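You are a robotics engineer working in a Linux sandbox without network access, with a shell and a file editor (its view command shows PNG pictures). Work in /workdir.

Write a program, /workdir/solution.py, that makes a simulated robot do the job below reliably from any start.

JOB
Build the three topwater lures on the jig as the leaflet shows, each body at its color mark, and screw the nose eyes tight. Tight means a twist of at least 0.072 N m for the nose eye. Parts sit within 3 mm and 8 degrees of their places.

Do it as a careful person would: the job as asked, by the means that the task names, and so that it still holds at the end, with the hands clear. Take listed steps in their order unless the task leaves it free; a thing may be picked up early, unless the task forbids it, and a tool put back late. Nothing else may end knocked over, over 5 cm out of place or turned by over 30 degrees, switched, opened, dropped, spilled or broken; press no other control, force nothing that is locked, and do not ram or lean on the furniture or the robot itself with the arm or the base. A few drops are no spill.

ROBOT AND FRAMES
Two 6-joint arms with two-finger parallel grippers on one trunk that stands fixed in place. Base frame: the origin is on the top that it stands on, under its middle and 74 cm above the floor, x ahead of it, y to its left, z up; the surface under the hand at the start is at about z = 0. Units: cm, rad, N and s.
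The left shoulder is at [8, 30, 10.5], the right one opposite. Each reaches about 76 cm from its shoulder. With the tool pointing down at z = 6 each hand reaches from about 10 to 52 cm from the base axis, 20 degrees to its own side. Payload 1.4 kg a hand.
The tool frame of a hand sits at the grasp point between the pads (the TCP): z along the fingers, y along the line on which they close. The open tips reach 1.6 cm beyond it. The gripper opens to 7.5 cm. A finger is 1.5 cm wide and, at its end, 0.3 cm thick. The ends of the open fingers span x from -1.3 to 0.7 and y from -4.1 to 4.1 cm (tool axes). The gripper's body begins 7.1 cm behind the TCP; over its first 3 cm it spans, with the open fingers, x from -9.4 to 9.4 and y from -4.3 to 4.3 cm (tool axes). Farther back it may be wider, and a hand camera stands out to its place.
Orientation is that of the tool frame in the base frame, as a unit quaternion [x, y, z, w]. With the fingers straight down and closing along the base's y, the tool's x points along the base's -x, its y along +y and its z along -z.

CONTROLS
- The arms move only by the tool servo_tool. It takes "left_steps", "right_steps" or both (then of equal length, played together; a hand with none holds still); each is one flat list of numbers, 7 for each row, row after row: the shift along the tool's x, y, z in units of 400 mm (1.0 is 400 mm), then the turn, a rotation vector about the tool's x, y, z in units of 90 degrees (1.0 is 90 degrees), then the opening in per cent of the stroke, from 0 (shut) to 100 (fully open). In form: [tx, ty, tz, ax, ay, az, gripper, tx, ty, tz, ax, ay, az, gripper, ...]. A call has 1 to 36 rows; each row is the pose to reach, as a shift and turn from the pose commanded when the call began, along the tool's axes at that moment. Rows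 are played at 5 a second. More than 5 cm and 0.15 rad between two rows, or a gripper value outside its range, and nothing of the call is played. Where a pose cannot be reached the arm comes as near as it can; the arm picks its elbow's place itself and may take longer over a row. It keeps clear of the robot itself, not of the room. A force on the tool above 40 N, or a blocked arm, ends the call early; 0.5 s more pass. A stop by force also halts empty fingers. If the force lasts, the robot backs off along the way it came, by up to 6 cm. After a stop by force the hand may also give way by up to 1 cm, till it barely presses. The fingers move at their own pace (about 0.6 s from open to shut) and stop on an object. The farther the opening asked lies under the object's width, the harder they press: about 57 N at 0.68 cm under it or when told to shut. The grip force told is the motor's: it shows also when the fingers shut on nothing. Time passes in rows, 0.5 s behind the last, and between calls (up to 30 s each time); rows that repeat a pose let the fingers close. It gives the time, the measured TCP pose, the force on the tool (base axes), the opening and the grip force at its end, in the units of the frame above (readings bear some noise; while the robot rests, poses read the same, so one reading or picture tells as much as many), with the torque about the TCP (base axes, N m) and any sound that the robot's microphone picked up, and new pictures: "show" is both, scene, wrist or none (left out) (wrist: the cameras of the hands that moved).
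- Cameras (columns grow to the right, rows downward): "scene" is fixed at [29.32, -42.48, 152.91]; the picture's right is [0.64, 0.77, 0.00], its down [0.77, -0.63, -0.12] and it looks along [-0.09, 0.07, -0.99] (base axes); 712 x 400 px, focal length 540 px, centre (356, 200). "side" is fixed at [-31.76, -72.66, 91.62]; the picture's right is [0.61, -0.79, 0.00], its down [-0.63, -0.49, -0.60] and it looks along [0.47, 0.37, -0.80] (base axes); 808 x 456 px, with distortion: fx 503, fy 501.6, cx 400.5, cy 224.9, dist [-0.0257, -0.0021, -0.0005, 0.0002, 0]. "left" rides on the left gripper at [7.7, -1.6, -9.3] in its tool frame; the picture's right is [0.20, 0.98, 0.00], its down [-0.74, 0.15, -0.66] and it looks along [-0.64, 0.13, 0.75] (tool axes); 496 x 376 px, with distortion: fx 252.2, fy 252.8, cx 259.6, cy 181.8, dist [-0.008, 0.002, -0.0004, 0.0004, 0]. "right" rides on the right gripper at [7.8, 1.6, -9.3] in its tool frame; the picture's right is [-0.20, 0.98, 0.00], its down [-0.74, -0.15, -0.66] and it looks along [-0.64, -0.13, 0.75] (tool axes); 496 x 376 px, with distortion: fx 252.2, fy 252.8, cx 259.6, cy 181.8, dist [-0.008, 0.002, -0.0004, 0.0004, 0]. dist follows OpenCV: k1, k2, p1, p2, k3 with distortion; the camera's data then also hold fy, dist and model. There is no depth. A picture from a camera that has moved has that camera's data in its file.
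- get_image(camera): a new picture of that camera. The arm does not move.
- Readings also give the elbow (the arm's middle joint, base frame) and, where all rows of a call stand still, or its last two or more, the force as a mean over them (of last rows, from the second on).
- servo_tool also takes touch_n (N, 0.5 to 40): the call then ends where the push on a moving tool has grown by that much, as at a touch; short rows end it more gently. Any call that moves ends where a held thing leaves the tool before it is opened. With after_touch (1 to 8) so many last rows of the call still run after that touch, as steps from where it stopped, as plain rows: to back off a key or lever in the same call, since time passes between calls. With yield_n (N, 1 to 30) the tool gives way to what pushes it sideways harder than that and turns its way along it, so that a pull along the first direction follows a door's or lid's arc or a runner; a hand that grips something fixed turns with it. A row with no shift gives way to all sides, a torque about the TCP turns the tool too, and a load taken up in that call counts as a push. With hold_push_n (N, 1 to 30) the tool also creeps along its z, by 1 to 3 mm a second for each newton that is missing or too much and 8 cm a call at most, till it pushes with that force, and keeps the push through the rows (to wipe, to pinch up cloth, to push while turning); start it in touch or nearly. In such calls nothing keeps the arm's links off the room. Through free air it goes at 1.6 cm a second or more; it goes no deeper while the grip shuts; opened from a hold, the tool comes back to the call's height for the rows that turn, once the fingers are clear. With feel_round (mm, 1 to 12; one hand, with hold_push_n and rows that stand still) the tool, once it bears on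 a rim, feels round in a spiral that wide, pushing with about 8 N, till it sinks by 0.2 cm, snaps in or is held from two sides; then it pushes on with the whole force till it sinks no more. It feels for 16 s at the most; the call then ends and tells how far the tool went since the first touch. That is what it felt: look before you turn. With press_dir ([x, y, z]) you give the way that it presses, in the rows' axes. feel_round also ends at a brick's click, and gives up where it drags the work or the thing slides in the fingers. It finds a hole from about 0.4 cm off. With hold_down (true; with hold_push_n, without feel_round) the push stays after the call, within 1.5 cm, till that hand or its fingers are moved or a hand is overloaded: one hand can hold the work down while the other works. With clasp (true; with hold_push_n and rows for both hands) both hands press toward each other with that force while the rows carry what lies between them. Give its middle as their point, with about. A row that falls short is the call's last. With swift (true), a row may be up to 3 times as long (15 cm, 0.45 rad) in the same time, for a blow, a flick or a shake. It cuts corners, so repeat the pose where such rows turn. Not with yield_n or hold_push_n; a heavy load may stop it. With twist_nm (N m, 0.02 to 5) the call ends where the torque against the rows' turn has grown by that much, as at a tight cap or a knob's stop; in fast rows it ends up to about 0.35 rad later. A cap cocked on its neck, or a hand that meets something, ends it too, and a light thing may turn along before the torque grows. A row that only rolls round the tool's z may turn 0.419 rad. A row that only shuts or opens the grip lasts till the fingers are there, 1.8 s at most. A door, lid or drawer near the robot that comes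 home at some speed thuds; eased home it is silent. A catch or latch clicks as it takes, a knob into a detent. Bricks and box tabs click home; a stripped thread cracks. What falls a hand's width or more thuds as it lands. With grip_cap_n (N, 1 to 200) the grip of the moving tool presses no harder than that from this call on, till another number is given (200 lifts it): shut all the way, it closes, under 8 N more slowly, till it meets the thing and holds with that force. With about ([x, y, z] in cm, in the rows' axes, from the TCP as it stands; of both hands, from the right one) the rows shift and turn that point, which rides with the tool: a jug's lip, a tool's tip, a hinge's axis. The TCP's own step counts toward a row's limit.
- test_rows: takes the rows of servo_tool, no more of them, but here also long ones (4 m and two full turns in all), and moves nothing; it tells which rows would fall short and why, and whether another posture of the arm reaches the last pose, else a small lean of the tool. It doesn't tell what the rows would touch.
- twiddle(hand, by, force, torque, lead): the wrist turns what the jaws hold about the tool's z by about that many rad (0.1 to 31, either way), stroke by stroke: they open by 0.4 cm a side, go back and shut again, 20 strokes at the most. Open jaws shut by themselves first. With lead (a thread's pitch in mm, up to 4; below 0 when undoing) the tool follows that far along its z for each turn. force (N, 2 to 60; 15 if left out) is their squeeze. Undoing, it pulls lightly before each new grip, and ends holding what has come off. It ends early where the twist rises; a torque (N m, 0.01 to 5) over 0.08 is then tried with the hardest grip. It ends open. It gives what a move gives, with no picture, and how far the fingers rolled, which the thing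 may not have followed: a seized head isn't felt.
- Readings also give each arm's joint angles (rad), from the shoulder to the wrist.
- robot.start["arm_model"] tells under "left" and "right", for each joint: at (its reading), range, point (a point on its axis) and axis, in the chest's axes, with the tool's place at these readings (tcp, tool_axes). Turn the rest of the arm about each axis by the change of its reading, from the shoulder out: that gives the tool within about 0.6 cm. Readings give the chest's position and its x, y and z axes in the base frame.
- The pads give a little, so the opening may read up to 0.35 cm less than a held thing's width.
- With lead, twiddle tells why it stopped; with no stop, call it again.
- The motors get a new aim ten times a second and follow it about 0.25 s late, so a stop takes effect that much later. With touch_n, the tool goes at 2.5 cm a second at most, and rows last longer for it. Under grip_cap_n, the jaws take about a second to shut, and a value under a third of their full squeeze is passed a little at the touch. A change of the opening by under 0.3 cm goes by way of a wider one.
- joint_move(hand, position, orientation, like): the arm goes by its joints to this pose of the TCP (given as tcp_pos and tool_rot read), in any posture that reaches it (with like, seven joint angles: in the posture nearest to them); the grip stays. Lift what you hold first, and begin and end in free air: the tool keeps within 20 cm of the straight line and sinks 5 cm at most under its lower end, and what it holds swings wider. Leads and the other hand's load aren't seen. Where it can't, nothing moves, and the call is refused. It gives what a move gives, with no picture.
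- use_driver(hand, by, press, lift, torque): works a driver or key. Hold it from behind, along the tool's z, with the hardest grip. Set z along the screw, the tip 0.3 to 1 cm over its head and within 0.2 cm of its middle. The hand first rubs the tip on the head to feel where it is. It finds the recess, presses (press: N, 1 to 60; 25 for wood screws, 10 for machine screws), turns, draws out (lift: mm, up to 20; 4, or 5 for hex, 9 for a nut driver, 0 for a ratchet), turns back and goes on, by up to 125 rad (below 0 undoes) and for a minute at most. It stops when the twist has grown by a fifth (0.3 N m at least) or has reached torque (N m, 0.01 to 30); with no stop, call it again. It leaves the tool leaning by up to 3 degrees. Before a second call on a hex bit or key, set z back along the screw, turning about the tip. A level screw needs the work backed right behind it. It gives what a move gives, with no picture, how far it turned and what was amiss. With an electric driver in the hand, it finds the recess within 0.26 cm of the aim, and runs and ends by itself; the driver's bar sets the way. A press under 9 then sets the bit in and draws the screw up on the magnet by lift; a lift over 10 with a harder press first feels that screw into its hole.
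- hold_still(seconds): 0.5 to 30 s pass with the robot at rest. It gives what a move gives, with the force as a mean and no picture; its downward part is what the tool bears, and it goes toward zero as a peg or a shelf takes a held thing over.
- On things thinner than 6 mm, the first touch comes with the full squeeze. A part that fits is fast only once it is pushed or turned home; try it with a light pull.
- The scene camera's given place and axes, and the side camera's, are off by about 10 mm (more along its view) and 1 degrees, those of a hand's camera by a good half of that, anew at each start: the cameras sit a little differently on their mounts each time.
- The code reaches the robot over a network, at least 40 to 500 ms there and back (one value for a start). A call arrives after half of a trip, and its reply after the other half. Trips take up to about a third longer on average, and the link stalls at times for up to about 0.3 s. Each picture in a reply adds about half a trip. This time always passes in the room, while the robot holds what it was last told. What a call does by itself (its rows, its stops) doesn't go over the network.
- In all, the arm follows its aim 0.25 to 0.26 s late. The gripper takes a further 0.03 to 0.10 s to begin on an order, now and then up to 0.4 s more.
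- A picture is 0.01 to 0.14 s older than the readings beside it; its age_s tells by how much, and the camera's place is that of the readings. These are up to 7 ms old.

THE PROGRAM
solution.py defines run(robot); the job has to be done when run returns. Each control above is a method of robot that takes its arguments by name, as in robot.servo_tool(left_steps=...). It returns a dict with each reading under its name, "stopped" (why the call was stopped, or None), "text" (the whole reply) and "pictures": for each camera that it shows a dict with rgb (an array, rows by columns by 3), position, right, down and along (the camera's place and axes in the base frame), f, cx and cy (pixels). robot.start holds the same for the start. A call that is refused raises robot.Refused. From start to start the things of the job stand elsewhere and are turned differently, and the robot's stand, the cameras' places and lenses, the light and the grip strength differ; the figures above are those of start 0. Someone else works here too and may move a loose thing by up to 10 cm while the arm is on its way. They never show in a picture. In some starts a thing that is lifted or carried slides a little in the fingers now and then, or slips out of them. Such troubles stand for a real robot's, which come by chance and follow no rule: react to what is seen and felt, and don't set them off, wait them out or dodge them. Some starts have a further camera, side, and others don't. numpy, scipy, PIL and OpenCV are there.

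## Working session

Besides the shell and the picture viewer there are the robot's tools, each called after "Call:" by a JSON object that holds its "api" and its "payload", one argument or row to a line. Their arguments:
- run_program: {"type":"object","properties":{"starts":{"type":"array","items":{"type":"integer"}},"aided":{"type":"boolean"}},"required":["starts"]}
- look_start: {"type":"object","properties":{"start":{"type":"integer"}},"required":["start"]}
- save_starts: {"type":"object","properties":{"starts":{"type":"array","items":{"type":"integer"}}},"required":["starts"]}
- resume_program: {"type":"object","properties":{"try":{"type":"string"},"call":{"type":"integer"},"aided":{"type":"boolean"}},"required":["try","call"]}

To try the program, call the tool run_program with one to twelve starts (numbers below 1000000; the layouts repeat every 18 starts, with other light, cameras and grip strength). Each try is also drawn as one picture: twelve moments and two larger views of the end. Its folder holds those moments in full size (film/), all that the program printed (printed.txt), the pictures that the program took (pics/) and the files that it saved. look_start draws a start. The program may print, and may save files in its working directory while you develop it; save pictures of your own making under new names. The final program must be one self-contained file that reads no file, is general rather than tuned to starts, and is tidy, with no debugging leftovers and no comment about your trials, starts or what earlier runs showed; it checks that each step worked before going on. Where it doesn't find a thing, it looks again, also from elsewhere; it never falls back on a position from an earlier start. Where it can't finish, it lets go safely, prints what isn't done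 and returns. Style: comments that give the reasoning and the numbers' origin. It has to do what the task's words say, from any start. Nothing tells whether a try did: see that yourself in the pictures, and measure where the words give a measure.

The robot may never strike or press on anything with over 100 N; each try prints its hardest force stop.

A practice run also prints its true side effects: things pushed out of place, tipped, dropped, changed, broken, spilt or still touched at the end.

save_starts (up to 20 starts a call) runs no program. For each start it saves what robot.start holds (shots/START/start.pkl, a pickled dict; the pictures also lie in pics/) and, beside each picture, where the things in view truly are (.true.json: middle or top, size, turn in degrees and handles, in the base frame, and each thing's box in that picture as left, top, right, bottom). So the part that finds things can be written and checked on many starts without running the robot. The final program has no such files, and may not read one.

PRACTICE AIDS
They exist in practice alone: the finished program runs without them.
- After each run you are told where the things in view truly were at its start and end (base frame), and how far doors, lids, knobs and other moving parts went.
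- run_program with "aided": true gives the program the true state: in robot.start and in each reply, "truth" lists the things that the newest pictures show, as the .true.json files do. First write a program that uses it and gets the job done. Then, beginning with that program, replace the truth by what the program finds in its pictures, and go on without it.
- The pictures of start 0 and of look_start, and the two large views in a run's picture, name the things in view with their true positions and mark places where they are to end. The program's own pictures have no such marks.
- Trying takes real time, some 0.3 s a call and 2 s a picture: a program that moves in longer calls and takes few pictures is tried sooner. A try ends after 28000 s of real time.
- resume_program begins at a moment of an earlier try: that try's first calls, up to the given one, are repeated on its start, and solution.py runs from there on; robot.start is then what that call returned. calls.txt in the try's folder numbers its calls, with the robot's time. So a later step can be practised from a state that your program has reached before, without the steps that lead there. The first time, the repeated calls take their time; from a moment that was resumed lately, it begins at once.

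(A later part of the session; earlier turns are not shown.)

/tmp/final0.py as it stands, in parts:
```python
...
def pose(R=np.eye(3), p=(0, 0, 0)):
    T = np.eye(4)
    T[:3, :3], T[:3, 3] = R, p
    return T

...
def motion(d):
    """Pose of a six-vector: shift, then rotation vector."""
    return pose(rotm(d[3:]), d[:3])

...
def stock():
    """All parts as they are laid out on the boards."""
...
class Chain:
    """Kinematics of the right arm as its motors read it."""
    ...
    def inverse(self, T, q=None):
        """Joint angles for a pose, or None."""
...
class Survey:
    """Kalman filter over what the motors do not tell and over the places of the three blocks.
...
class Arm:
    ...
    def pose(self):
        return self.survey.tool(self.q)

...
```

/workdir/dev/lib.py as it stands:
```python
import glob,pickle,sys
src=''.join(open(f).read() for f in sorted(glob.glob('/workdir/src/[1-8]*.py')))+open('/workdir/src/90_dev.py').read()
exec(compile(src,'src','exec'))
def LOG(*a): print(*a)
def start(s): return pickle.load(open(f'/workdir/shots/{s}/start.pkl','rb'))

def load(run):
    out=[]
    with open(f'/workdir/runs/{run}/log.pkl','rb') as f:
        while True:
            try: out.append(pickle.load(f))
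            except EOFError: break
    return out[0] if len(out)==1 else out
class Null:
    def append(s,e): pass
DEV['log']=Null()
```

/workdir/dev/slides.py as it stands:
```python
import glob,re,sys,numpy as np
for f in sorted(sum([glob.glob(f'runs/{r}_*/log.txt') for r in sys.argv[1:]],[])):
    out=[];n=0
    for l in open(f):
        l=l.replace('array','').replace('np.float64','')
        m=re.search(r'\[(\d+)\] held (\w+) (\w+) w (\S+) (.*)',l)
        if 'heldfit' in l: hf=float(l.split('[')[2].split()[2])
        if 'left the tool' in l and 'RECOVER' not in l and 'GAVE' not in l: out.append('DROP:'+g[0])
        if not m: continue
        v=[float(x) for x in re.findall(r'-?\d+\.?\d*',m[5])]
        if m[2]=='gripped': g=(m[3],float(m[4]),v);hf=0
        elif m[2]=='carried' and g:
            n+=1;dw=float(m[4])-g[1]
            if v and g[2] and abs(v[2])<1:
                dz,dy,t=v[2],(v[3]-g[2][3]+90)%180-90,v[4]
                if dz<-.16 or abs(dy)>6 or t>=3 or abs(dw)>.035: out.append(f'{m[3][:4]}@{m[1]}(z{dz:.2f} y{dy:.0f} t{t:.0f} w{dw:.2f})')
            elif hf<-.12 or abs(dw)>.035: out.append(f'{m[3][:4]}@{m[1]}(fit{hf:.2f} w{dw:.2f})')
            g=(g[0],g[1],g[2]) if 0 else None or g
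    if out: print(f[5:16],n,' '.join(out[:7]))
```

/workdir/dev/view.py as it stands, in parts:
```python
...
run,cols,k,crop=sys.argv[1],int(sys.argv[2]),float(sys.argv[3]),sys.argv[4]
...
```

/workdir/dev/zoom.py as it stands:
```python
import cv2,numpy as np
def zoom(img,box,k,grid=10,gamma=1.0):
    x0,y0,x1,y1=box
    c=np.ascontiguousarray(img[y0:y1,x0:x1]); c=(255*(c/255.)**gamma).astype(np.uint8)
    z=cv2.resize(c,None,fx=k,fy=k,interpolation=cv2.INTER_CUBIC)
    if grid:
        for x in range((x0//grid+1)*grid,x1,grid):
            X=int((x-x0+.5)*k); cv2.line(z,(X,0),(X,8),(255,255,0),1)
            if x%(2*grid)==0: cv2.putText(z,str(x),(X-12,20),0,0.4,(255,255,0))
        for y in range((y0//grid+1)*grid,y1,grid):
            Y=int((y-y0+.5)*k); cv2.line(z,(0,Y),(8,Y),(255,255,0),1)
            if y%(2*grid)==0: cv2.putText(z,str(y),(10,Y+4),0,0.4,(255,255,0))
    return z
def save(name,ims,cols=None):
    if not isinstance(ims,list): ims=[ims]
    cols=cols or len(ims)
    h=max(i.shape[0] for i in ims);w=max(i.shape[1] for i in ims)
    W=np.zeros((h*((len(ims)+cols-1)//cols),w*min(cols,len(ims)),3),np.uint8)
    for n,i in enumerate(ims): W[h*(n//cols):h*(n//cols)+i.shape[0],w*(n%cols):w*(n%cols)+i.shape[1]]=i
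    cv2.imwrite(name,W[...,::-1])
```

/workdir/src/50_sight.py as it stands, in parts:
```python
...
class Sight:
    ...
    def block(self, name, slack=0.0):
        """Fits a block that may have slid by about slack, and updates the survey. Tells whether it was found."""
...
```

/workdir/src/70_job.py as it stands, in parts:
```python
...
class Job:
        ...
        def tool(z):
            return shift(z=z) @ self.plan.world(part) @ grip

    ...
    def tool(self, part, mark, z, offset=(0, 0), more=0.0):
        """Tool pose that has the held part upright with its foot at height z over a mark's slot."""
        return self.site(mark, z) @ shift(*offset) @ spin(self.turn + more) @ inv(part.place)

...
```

```bash
cd /workdir; grep -E "^\[3(1[6-9]|2[0-9])\]" runs/022_start67/log.txt | cut -c1-220; cat > dev/t9.py <<'E'
from lib import *
L=load('022_start67')
for e in L:
    if e[0]=='servo_tool' and 323<e[1]<331:
        t=[x for x in e[3].get('truth',[]) if 'yellow' in x['name']];r=e[3]
        print(e[1],len(e[2]['right_steps'])//7,r['time'],r['right_tcp_pos'],r['right_width'],r['right_grip_force'],r['right_force'],[(x['centre'],x['tilt']) for x in t])
E
dev/py dev/t9.py; dev/py dev/view.py 022_start67 3 1 - 326n 329n 330n
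```

```text
[318] block jig 106/169 slack 0.0 surprise 1.3 d [ 0.002 -0.019  0.054 -0.001 -0.003  0.002]
[318] standing propeller None jig 31 47 [ 0.022  0.085  0.029 -0.193]
[318] STEP ('head', 'yellow', 'green') 558.3
[318] grasp head yellow 1.04 [ 10.  79. -30.]
[321] block tall 111/116 slack 0.02 surprise 1.8 d [ 0.04  -0.031  0.048  0.002 -0.003  0.002]
[322] block tall 106/116 slack 0.02 surprise 1.2 d [-0.018 -0.035 -0.018  0.     0.001  0.001]
[322] standing head yellow tall 36 48 [ 0.053 -0.027  0.03  -0.   ]
[326] block tall 74/89 slack 0.12 surprise 0.2 d [ 0.006 -0.023 -0.018 -0.     0.    -0.001]
[326] grip error [0.238 0.036 0.111]
[326] held gripped head w 2.4 (array([-0.33,  0.01, -0.  ]), 'yaw', 0, 'tilt', 0)
[328] servo_tool ['heard: thud', 'stopped in row 23 (right hand): the held thing left the tool; the commanded pose is now the measured one']
[328] RECOVER Stuck('stopped in row 23 (right hand): the held thing left the tool; the commanded pose is now the measured one')
[329] grasp head yellow 1.04 [ 10.  79. -30.]
324 1 573.8 [15.01, -10.71, 3.66] 4.19 0.0 [0.1, -0.9, 3.3] [([15.0, -10.1, 3.4], 0)]
325 1 574.6 [15.05, -10.62, 3.7] 4.2 0.0 [-1.6, -1.3, -0.2] [([15.0, -10.1, 3.4], 0)]
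326 3 576.7 [15.04, -10.64, 3.71] 2.4 22.1 [-1.2, -0.3, 0.1] [([14.9, -10.1, 3.4], 0)]
327 4 578.4 [15.09, -10.76, 5.52] 2.4 21.4 [-0.2, -0.1, -2.1] [([14.9, -10.2, 5.2], 0)]
328 32 583.7 [27.88, -38.97, 17.04] 0.61 0.0 [0.5, 1.1, -0.9] [([41.2, -38.7, 1.1], 107)]
329 3 585.3 [27.89, -38.94, 17.03] 4.24 0.0 [0.4, -1.1, -1.0] [([41.2, -38.2, 1.0], 104)]
330 3 587.3 [27.93, -38.93, 17.05] 4.24 0.2 [3.2, -1.8, 1.9] [([41.2, -38.2, 1.0], 104)]Traceback (most recent call last):
  File "/workdir/dev/view.py", line 10, in <module>
    cam={'s':'scene','l':'left','d':'side'}.get(a[0],'right');n=int(a.strip('sldn'));im=pics[n][cam]['rgb']
                                                                                        ~~~~~~~^^^^^
KeyError: 'right'
```

View /workdir/pics/a.png

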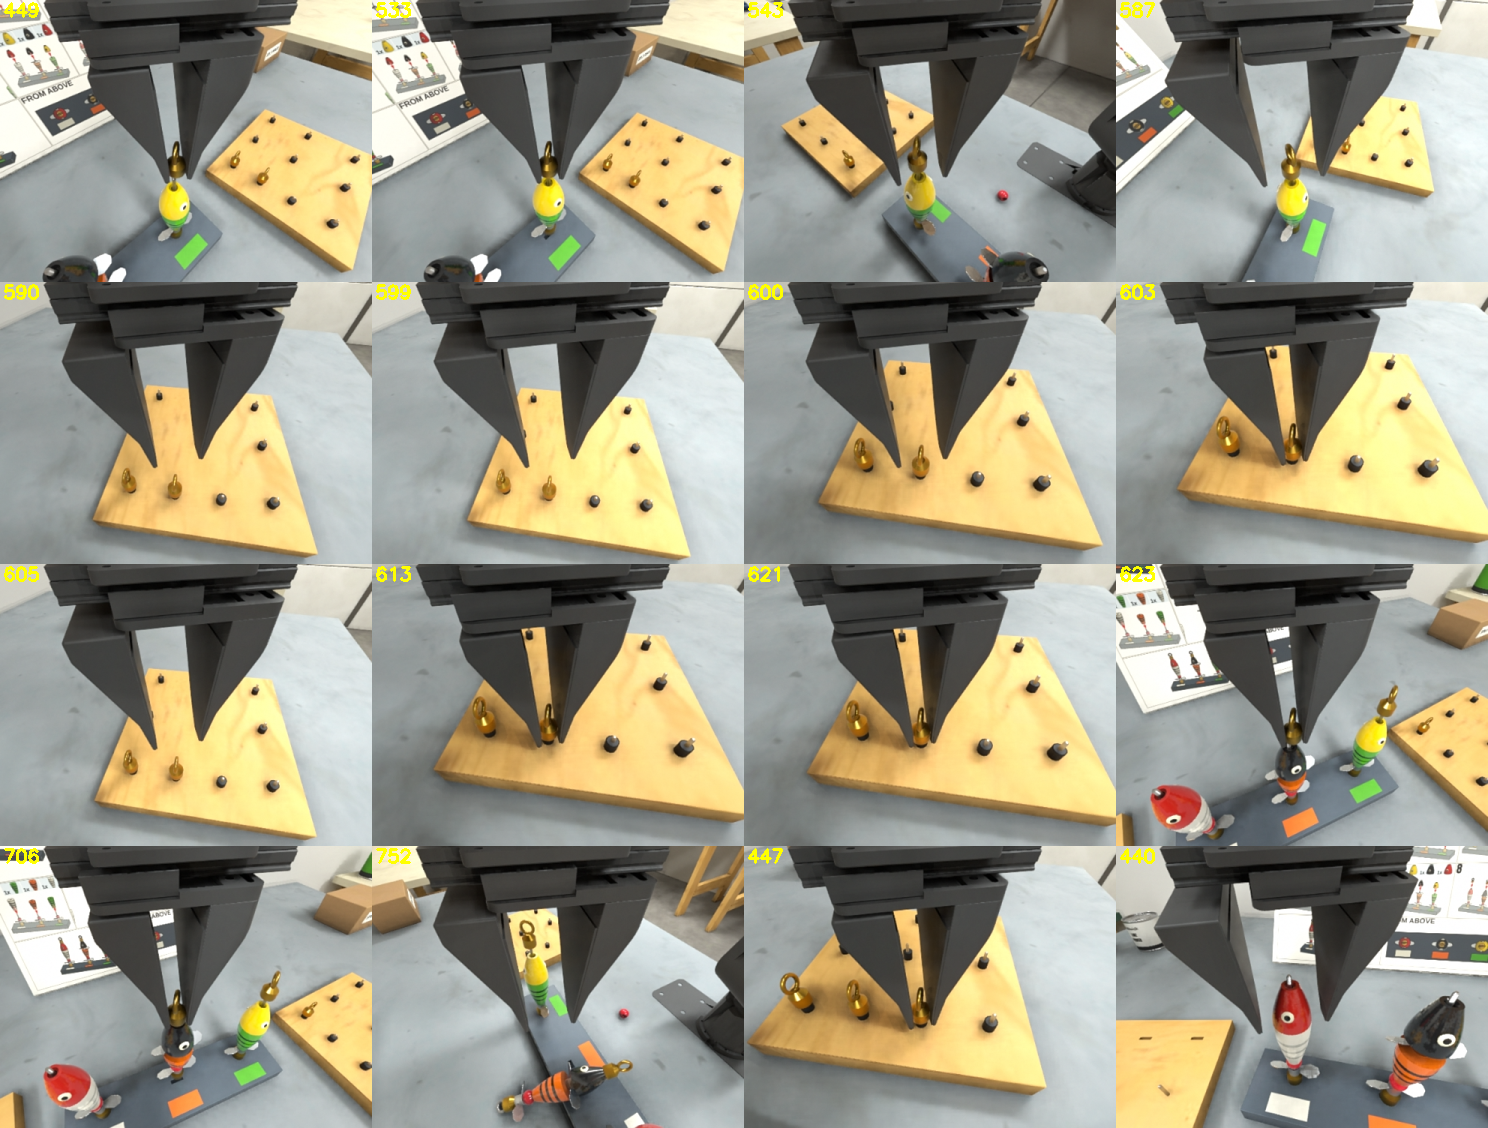

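```bash
cd /workdir; cat > dev/t9.py <<'E'
from lib import *
L=load('022_start67');ch=Chain(L[0][2]);R={e[1]:e for e in L if e[0] in('servo_tool','joint_move')}
def read(r): return pose(Rotation.from_quat(r['right_tool_rot']).as_matrix(),r['right_tcp_pos'])
# replay the aim from the last joint_move
n0=max(n for n in R if R[n][0]=='joint_move' and n<328);k=R[n0][2];A=pose(Rotation.from_quat(k['orientation']).as_matrix(),k['position'])
st=[e for e in L if e[0]=='stand' and e[1]<328][-1];S=Survey(ch);S.x=st[7];place=[e for e in L if e[0]=='held' and e[1]==326][0][6]
for n in range(n0+1,329):
    rows=np.reshape(R[n][2]['right_steps'],(-1,7));Ts=[A@motion(r[:6]*np.r_[[40]*3,[np.pi/2]*3]) for r in rows];A=Ts[-1]
for i,T in enumerate(Ts[8:27],9):
    q=ch.inverse(T);print(i,T[:3,3].round(1),'foot',(S.tool(q)@place)[:3,3].round(2),'tilt',round(np.degrees(np.arccos((S.tool(q)@place)[2,2]))))
q=ch.inverse(read(R[328][3]));print('stop',read(R[328][3])[:3,3],(S.tool(q)@place)[:3,3], S.block('jig')[:2,3])
E
dev/py dev/t9.py; dev/py dev/view.py 022_start67 2 1 - 326n 329n
```

```text
9 [ 22.  -15.3  17.4] foot [ 22.26 -14.74  15.85] tilt 4
10 [ 23.4 -16.8  17.3] foot [ 23.76 -16.27  15.87] tilt 4
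11 [ 24.9 -18.2  17.3] foot [ 25.25 -17.8   15.89] tilt 4
12 [ 25.9 -20.1  17.3] foot [ 26.3  -19.72  15.9 ] tilt 4
13 [ 26.9 -21.9  17.3] foot [ 27.33 -21.65  15.91] tilt 4
14 [ 27.9 -23.8  17.3] foot [ 28.36 -23.58  15.92] tilt 4
15 [ 28.4 -25.9  17.3] foot [ 28.84 -25.76  15.92] tilt 4
16 [ 28.8 -28.   17.3] foot [ 29.31 -27.95  15.91] tilt 4
17 [ 29.3 -30.1  17.3] foot [ 29.77 -30.13  15.9 ] tilt 4
18 [ 29.1 -32.3  17.3] foot [ 29.62 -32.41  15.88] tilt 4
19 [ 29.  -34.5  17.3] foot [ 29.46 -34.69  15.86] tilt 4
20 [ 28.9 -36.7  17.2] foot [ 29.29 -36.97  15.84] tilt 4
21 [ 28.1 -38.8  17.2] foot [ 28.49 -39.16  15.8 ] tilt 5
22 [ 27.3 -41.   17.2] foot [ 27.68 -41.35  15.76] tilt 5
23 [ 26.5 -43.1  17.2] foot [ 26.87 -43.54  15.72] tilt 5
24 [ 26.6 -43.1  17.1] foot [ 26.98 -43.6   15.72] tilt 0
25 [ 26.6 -43.1  17.1] foot [ 26.98 -43.6   15.72] tilt 0
26 [ 26.  -42.8  16.3] foot [ 26.37 -43.25  14.84] tilt 3
27 [ 27.1 -43.4  18. ] foot [ 27.57 -43.95  16.66] tilt 3
stop [ 27.88 -38.97  17.04] [ 28.272 -39.287  15.619] [ 26.35  -35.109]
```

View /workdir/pics/a.png

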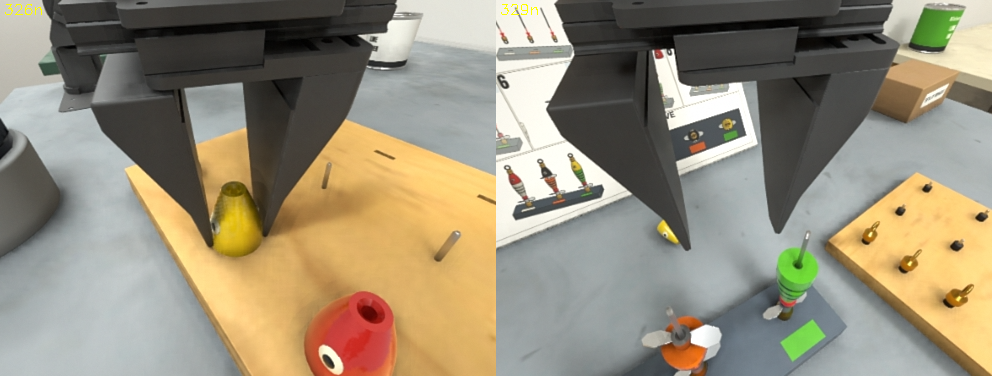

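```bash
cd /workdir
grep -h -B1 risen runs/022_start{64,66,70}/log.txt | sed 's/np.float64//g' | grep -v '^--' | cut -c1-135 | head -24; cat > dev/r1.py <<'E'
from lib import *
import re
class F: pass
out=[]
for d in sorted(glob.glob('runs/022_*')):
    L=load(d[5:]);last=None;pulls={int(m[1]):float(m[2]) for m in re.finditer(r'\[(\d+)\] risen (\S+)',open(d+'/log.txt').read())};seen=set();prev=None
    for e in L:
        if e[0] not in('draw','held','stand','start') and 'right' in e[3].get('pictures',{}): last=e[3]
        if e[0]=='held' and e[3]=='eye' and e[2]=='carried': prev=(last,e)
        if e[0]=='stand' and e[1] in pulls and stock()[e[2]].kind=='head':
            _,n,i,hp,mount,width,pos,x=e
            h=min([t for t in last['truth'] if 'head' in t['name']],key=lambda t:norm(np.array(t['centre'])-pos[:3,3]))
            out.append(dict(run=d[5:],n=n,i=i,hp=hp,mount=mount,width=width,pose=pos,x=x,pic=last['pictures']['right'],rise=pulls[n],true=h['centre'][2]-12.02))
            if prev: out.append(dict(out[-1],n=prev[1][1],pose=prev[1][9],pic=prev[0]['pictures']['right'],true=0.));prev=None
pickle.dump(out,open('/tmp/pull.pkl','wb'));print(len(out),[round(c['true'],1) for c in out])
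E
dev/py dev/r1.py; sed -n 1,14p dev/s2.py
```

```text
[349]   down 13.63 [0. 0.] [-0.017 -0.048 13.853] None
[350] risen 0.5425315916428719 147 139 [[21.5, -26.6, 12.0], [21.5, -35.0, 12.0]]
[417]   down 13.63 [0. 0.] [-0.023 -0.176 13.885] None
[418] risen 0.5754195109259044 174 160 [[21.5, -26.6, 12.0], [21.5, -34.9, 12.5]]
[490]   down 13.63 [0. 0.] [ 0.043 -0.061 13.847] None
[491] risen 0.6132979802221925 164 154 [[21.6, -26.6, 12.5], [21.5, -34.9, 12.0]]
[381]   down 13.63 [0. 0.] [ 0.026 -0.041 13.758] None
[382] risen 0.5658631642574079 138 132 [[21.6, -26.5, 12.0], [21.6, -35.0, 12.0]]
[447]   down 13.63 [0. 0.] [ 0.069  0.04  13.802] None
[448] risen 0.5669822039038852 189 167 [[21.6, -26.5, 12.0], [21.7, -35.1, 12.5]]
[512]   down 13.63 [0. 0.] [ 0.068  0.064 13.787] None
[513] risen 0.5333896404079486 145 149 [[21.6, -26.6, 12.5], [21.6, -35.0, 12.0]]
[518]   down 13.63 [-0.055  0.055] [-0.014  0.023 13.835] None
[519] risen 0.6898781212410405 144 140 [[21.6, -26.5, 12.7], [21.6, -35.0, 12.0]]
[376]   down 13.63 [0. 0.] [ 0.027 -0.03  13.88 ] None
[377] risen 0.6472171285012802 138 137 [[36.7, -38.9, 12.0], [30.7, -32.9, 12.0]]
[446]   down 13.63 [0. 0.] [ 0.065  0.022 13.901] None
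[447] risen 0.5090661389557916 168 152 [[36.7, -38.9, 12.0], [30.7, -32.9, 12.4]]
[515]   down 13.63 [0. 0.] [ 0.158 -0.011 13.918] None
[516] risen 0.6260311624611052 156 134 [[36.7, -38.9, 12.6], [30.7, -33.0, 12.0]]
33 [-0.0, 0.0, 0.5, 0.0, 0.5, 0.0, -0.0, 0.0, 0.5, 0.0, 0.5, 0.0, 0.7, -0.0, 0.0, 0.4, 0.0, 0.6, 0.0, -0.0, 0.0, 0.5, 0.0, 0.5, 0.0, -0.0, 0.0, 0.6, 0.0, 0.5, 0.0, 0.5, 0.6]
from lib import *
import lib
class Fake: pass
def sight_for(r):
    parts=stock()
    for p,(h,pl) in zip(parts,r['hp']): p.host,p.place=h,pl
    a=Fake();a.mount,a.width,a.picture,a.pose=r['mount'],r['width'],Picture(r['pic']),r['pose']
    a.survey=Survey(None);a.survey.x=r['x'];return Sight(a,parts),parts[r['i']]
def present(r,s,part):
    P=apply(s.survey.block(part.host)@part.place,[0,0,5.3 if part.kind=='shaft' else part.height/2])
    c=[norm(np.array(t['centre'])-P) for t in r['truth'] if NAME[part.kind] in t['name']]
    return min(c,default=9)
if __name__=='__main__':
  S=pickle.load(open(f'/tmp/stand{sys.argv[1]}.pkl','rb'));res=[]
```

```bash
cd /workdir && cp dev/final_021.py solution.py && wc -l src/*
```

```text
   86 src/10_geom.py
  220 src/20_models.py
  127 src/30_vision.py
   42 src/35_scene.py
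  253 src/40_arm.py
  112 src/50_sight.py
  137 src/60_plan.py
  515 src/70_job.py
   56 src/90_dev.py
 1548 total
```

```bash
cd /workdir && cat src/50_sight.py
```

```text
# ---------------------------------------------------------------- seeing with the hand camera

class Sight:
    """Finds the blocks and single parts in the newest picture of the hand camera."""

    def __init__(self, arm, parts):
        self.arm, self.parts, self.survey = arm, parts, arm.survey

    def calibrate(self):
        """Finds how the camera truly sits on the hand from the outline of the fingers. Tells whether it did."""
        arm, picture = self.arm, self.arm.picture
        edges = finger_edges(arm.width, CAMERA[1, 3])
        tints = np.tile(TINT["black"], (len(edges), 1))
        seen = turned(edges, inv(CAMERA))
        r = np.arange(-1.5, 1.51, 0.1)      # the mount is off by about 0.5 cm and 0.5 degrees
        trials = np.stack(np.meshgrid(r, r, r[::2]), -1).reshape(-1, 3)
        score = picture.support(picture.project(seen[None, :, 0] - trials[:, None]), picture.normals(seen)[1], tints, 2)
        prior = np.diag(np.r_[[0.5] * 3, [0.008] * 3] ** 2)
        fit = fit_edges(picture, lambda T: (edges, tints), lambda d: inv(CAMERA @ motion(d)), prior,
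                        (6, 4, 3, 2, 2), np.r_[trials[score.argmax()], 0, 0, 0])
        LOG("calibrate", fit.good, fit.count, fit.d)  # DEV
        arm.mount = CAMERA @ motion(fit.d)
        return fit.good > 0.6 * fit.count

    def in_view(self, points, skip=None):
        """Which points of the tool frame the camera sees past the fingers and the held part."""
        arm = self.arm
        eye, local = arm.mount[:3, 3], apply(inv(arm.mount), points)
        seen = (local[:, 2] > 2) & arm.picture.inside(arm.picture.project(local))
        for hull in finger_hulls(arm.width) + [RAIL]:
            seen &= ~hidden(eye, points, hull, 0.1)
        for part in self.parts:
            if part.host == "hand" and part is not skip:
                back = inv(part.place)
                seen &= ~hidden(apply(back, eye), apply(back, points), part.shape.planes, 0.15)
        return seen

    def block(self, name, slack=0.0):
        """Fits a block that may have slid by about slack, and updates the survey. Tells whether it was found."""
        arm = self.arm
        self.survey.moved_to(arm.q)
        self.survey.loosen(name, slack)
        expected, J = self.survey.expect(name, arm.q)
        prior = J @ self.survey.cov @ J.T
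        to_camera = inv(arm.mount)

        def placing(d):
            return to_camera @ motion(d) @ expected

        def model(T):
            edges, tints = block_edges(name, inv(T)[:3, 3], self.parts)
            seen = self.in_view(apply(arm.mount @ T, edges[:, 0]))
            return edges[seen], tints[seen]

        fit = match(arm.picture, model, placing, prior)
        surprise = fit.d @ inv(prior) @ fit.d
        LOG(f"block {name} {fit.good}/{fit.count} slack {slack} surprise {surprise:.1f} d {fit.d.round(3)}")  # DEV
        DRAW(arm.picture, placing(fit.d), model, name)  # DEV
        # Shadows and stripes spoil up to half of the edges. The wider the search, the more fit by chance.
        enough = 0.6 if np.trace(prior[:3, :3]) > 0.5 ** 2 else 0.45
        if fit.good < max(16, enough * fit.count) or surprise > 50:
            return False
        self.survey.learn(J, fit.d, fit.information)
        return True

    def outline(self, part, moved, spread):
        """Fits a single part whose pose in the tool frame is moved(d), d having the given spread."""
        arm = self.arm
        to_camera = inv(arm.mount)

        def model(T):
            edges = part_edges(part, inv(T)[:3, 3])
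            edges = edges[self.in_view(apply(arm.mount @ T, edges[:, 0]), part)]
            return edges, np.tile(TINT["any"], (len(edges), 1))

        return match(arm.picture, model, lambda d: to_camera @ moved(d), np.diag(np.square(spread)))

    def held(self, part):
        """Corrects the place of the held part if it has slid along its axis or, being a shaft, rolled in the pads."""
        def moved(d):
            return motion(np.r_[0, 0, 0, 0, d[3], 0]) @ part.place @ shift(*d[:3])

        fit = self.outline(part, moved, [0.03, 0.03, 0.3, 0.04 if part.kind == "shaft" else 0.002])
        LOG("heldfit", part.kind, fit.good, fit.count, fit.d)  # DEV
        # The place at which it was gripped is the more exact one, unless the picture differs from it by more than
        # its own scatter. That is greatest along the line of sight, where 1 cm of slide goes with 0.11 rad of roll.
        slide, roll = fit.d[2:]
        if fit.good > 0.55 * fit.count and not (-0.16 < slide < 0.35 and abs(roll - 0.11 * slide) < 0.03):
            LOG("SLID")  # DEV
            part.place = moved(fit.d * [0, 0, 1, 1])

    def at_place(self, part, rise=0.0):
        """Fits a part at its place on its block, or so much above it."""
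        T = inv(self.arm.pose) @ self.survey.block(part.host) @ part.place @ shift(z=rise)
        return self.outline(part, lambda d: T @ motion(np.r_[d[:3], 0, 0, d[3]]), [0.06, 0.06, 0.04, 0.07])

    def risen(self, stack, rise):
        """Tells whether the parts of a lure are rather seen raised by so much than at rest."""
        raised, resting = (sum(self.at_place(part, z).good for part in stack) for z in (rise, 0.0))
        LOG("risen", rise, raised, resting, [t["centre"] for t in DEV["robot"].truth or [] if "head" in t["name"]])  # DEV
        for part in stack: STAND(self, part)  # DEV
        return raised > resting

    def standing(self, part):
        """Tells whether a part is seen at its place on its block."""
        fit = self.at_place(part)
        LOG("standing", part.kind, part.tint, part.host, fit.good, fit.count, fit.d)  # DEV
        STAND(self, part)  # DEV
        # Of a part that is there half of the outline or more fits, of an empty pin a third at most.
        return fit.good > max(10, 0.42 * fit.count)
```

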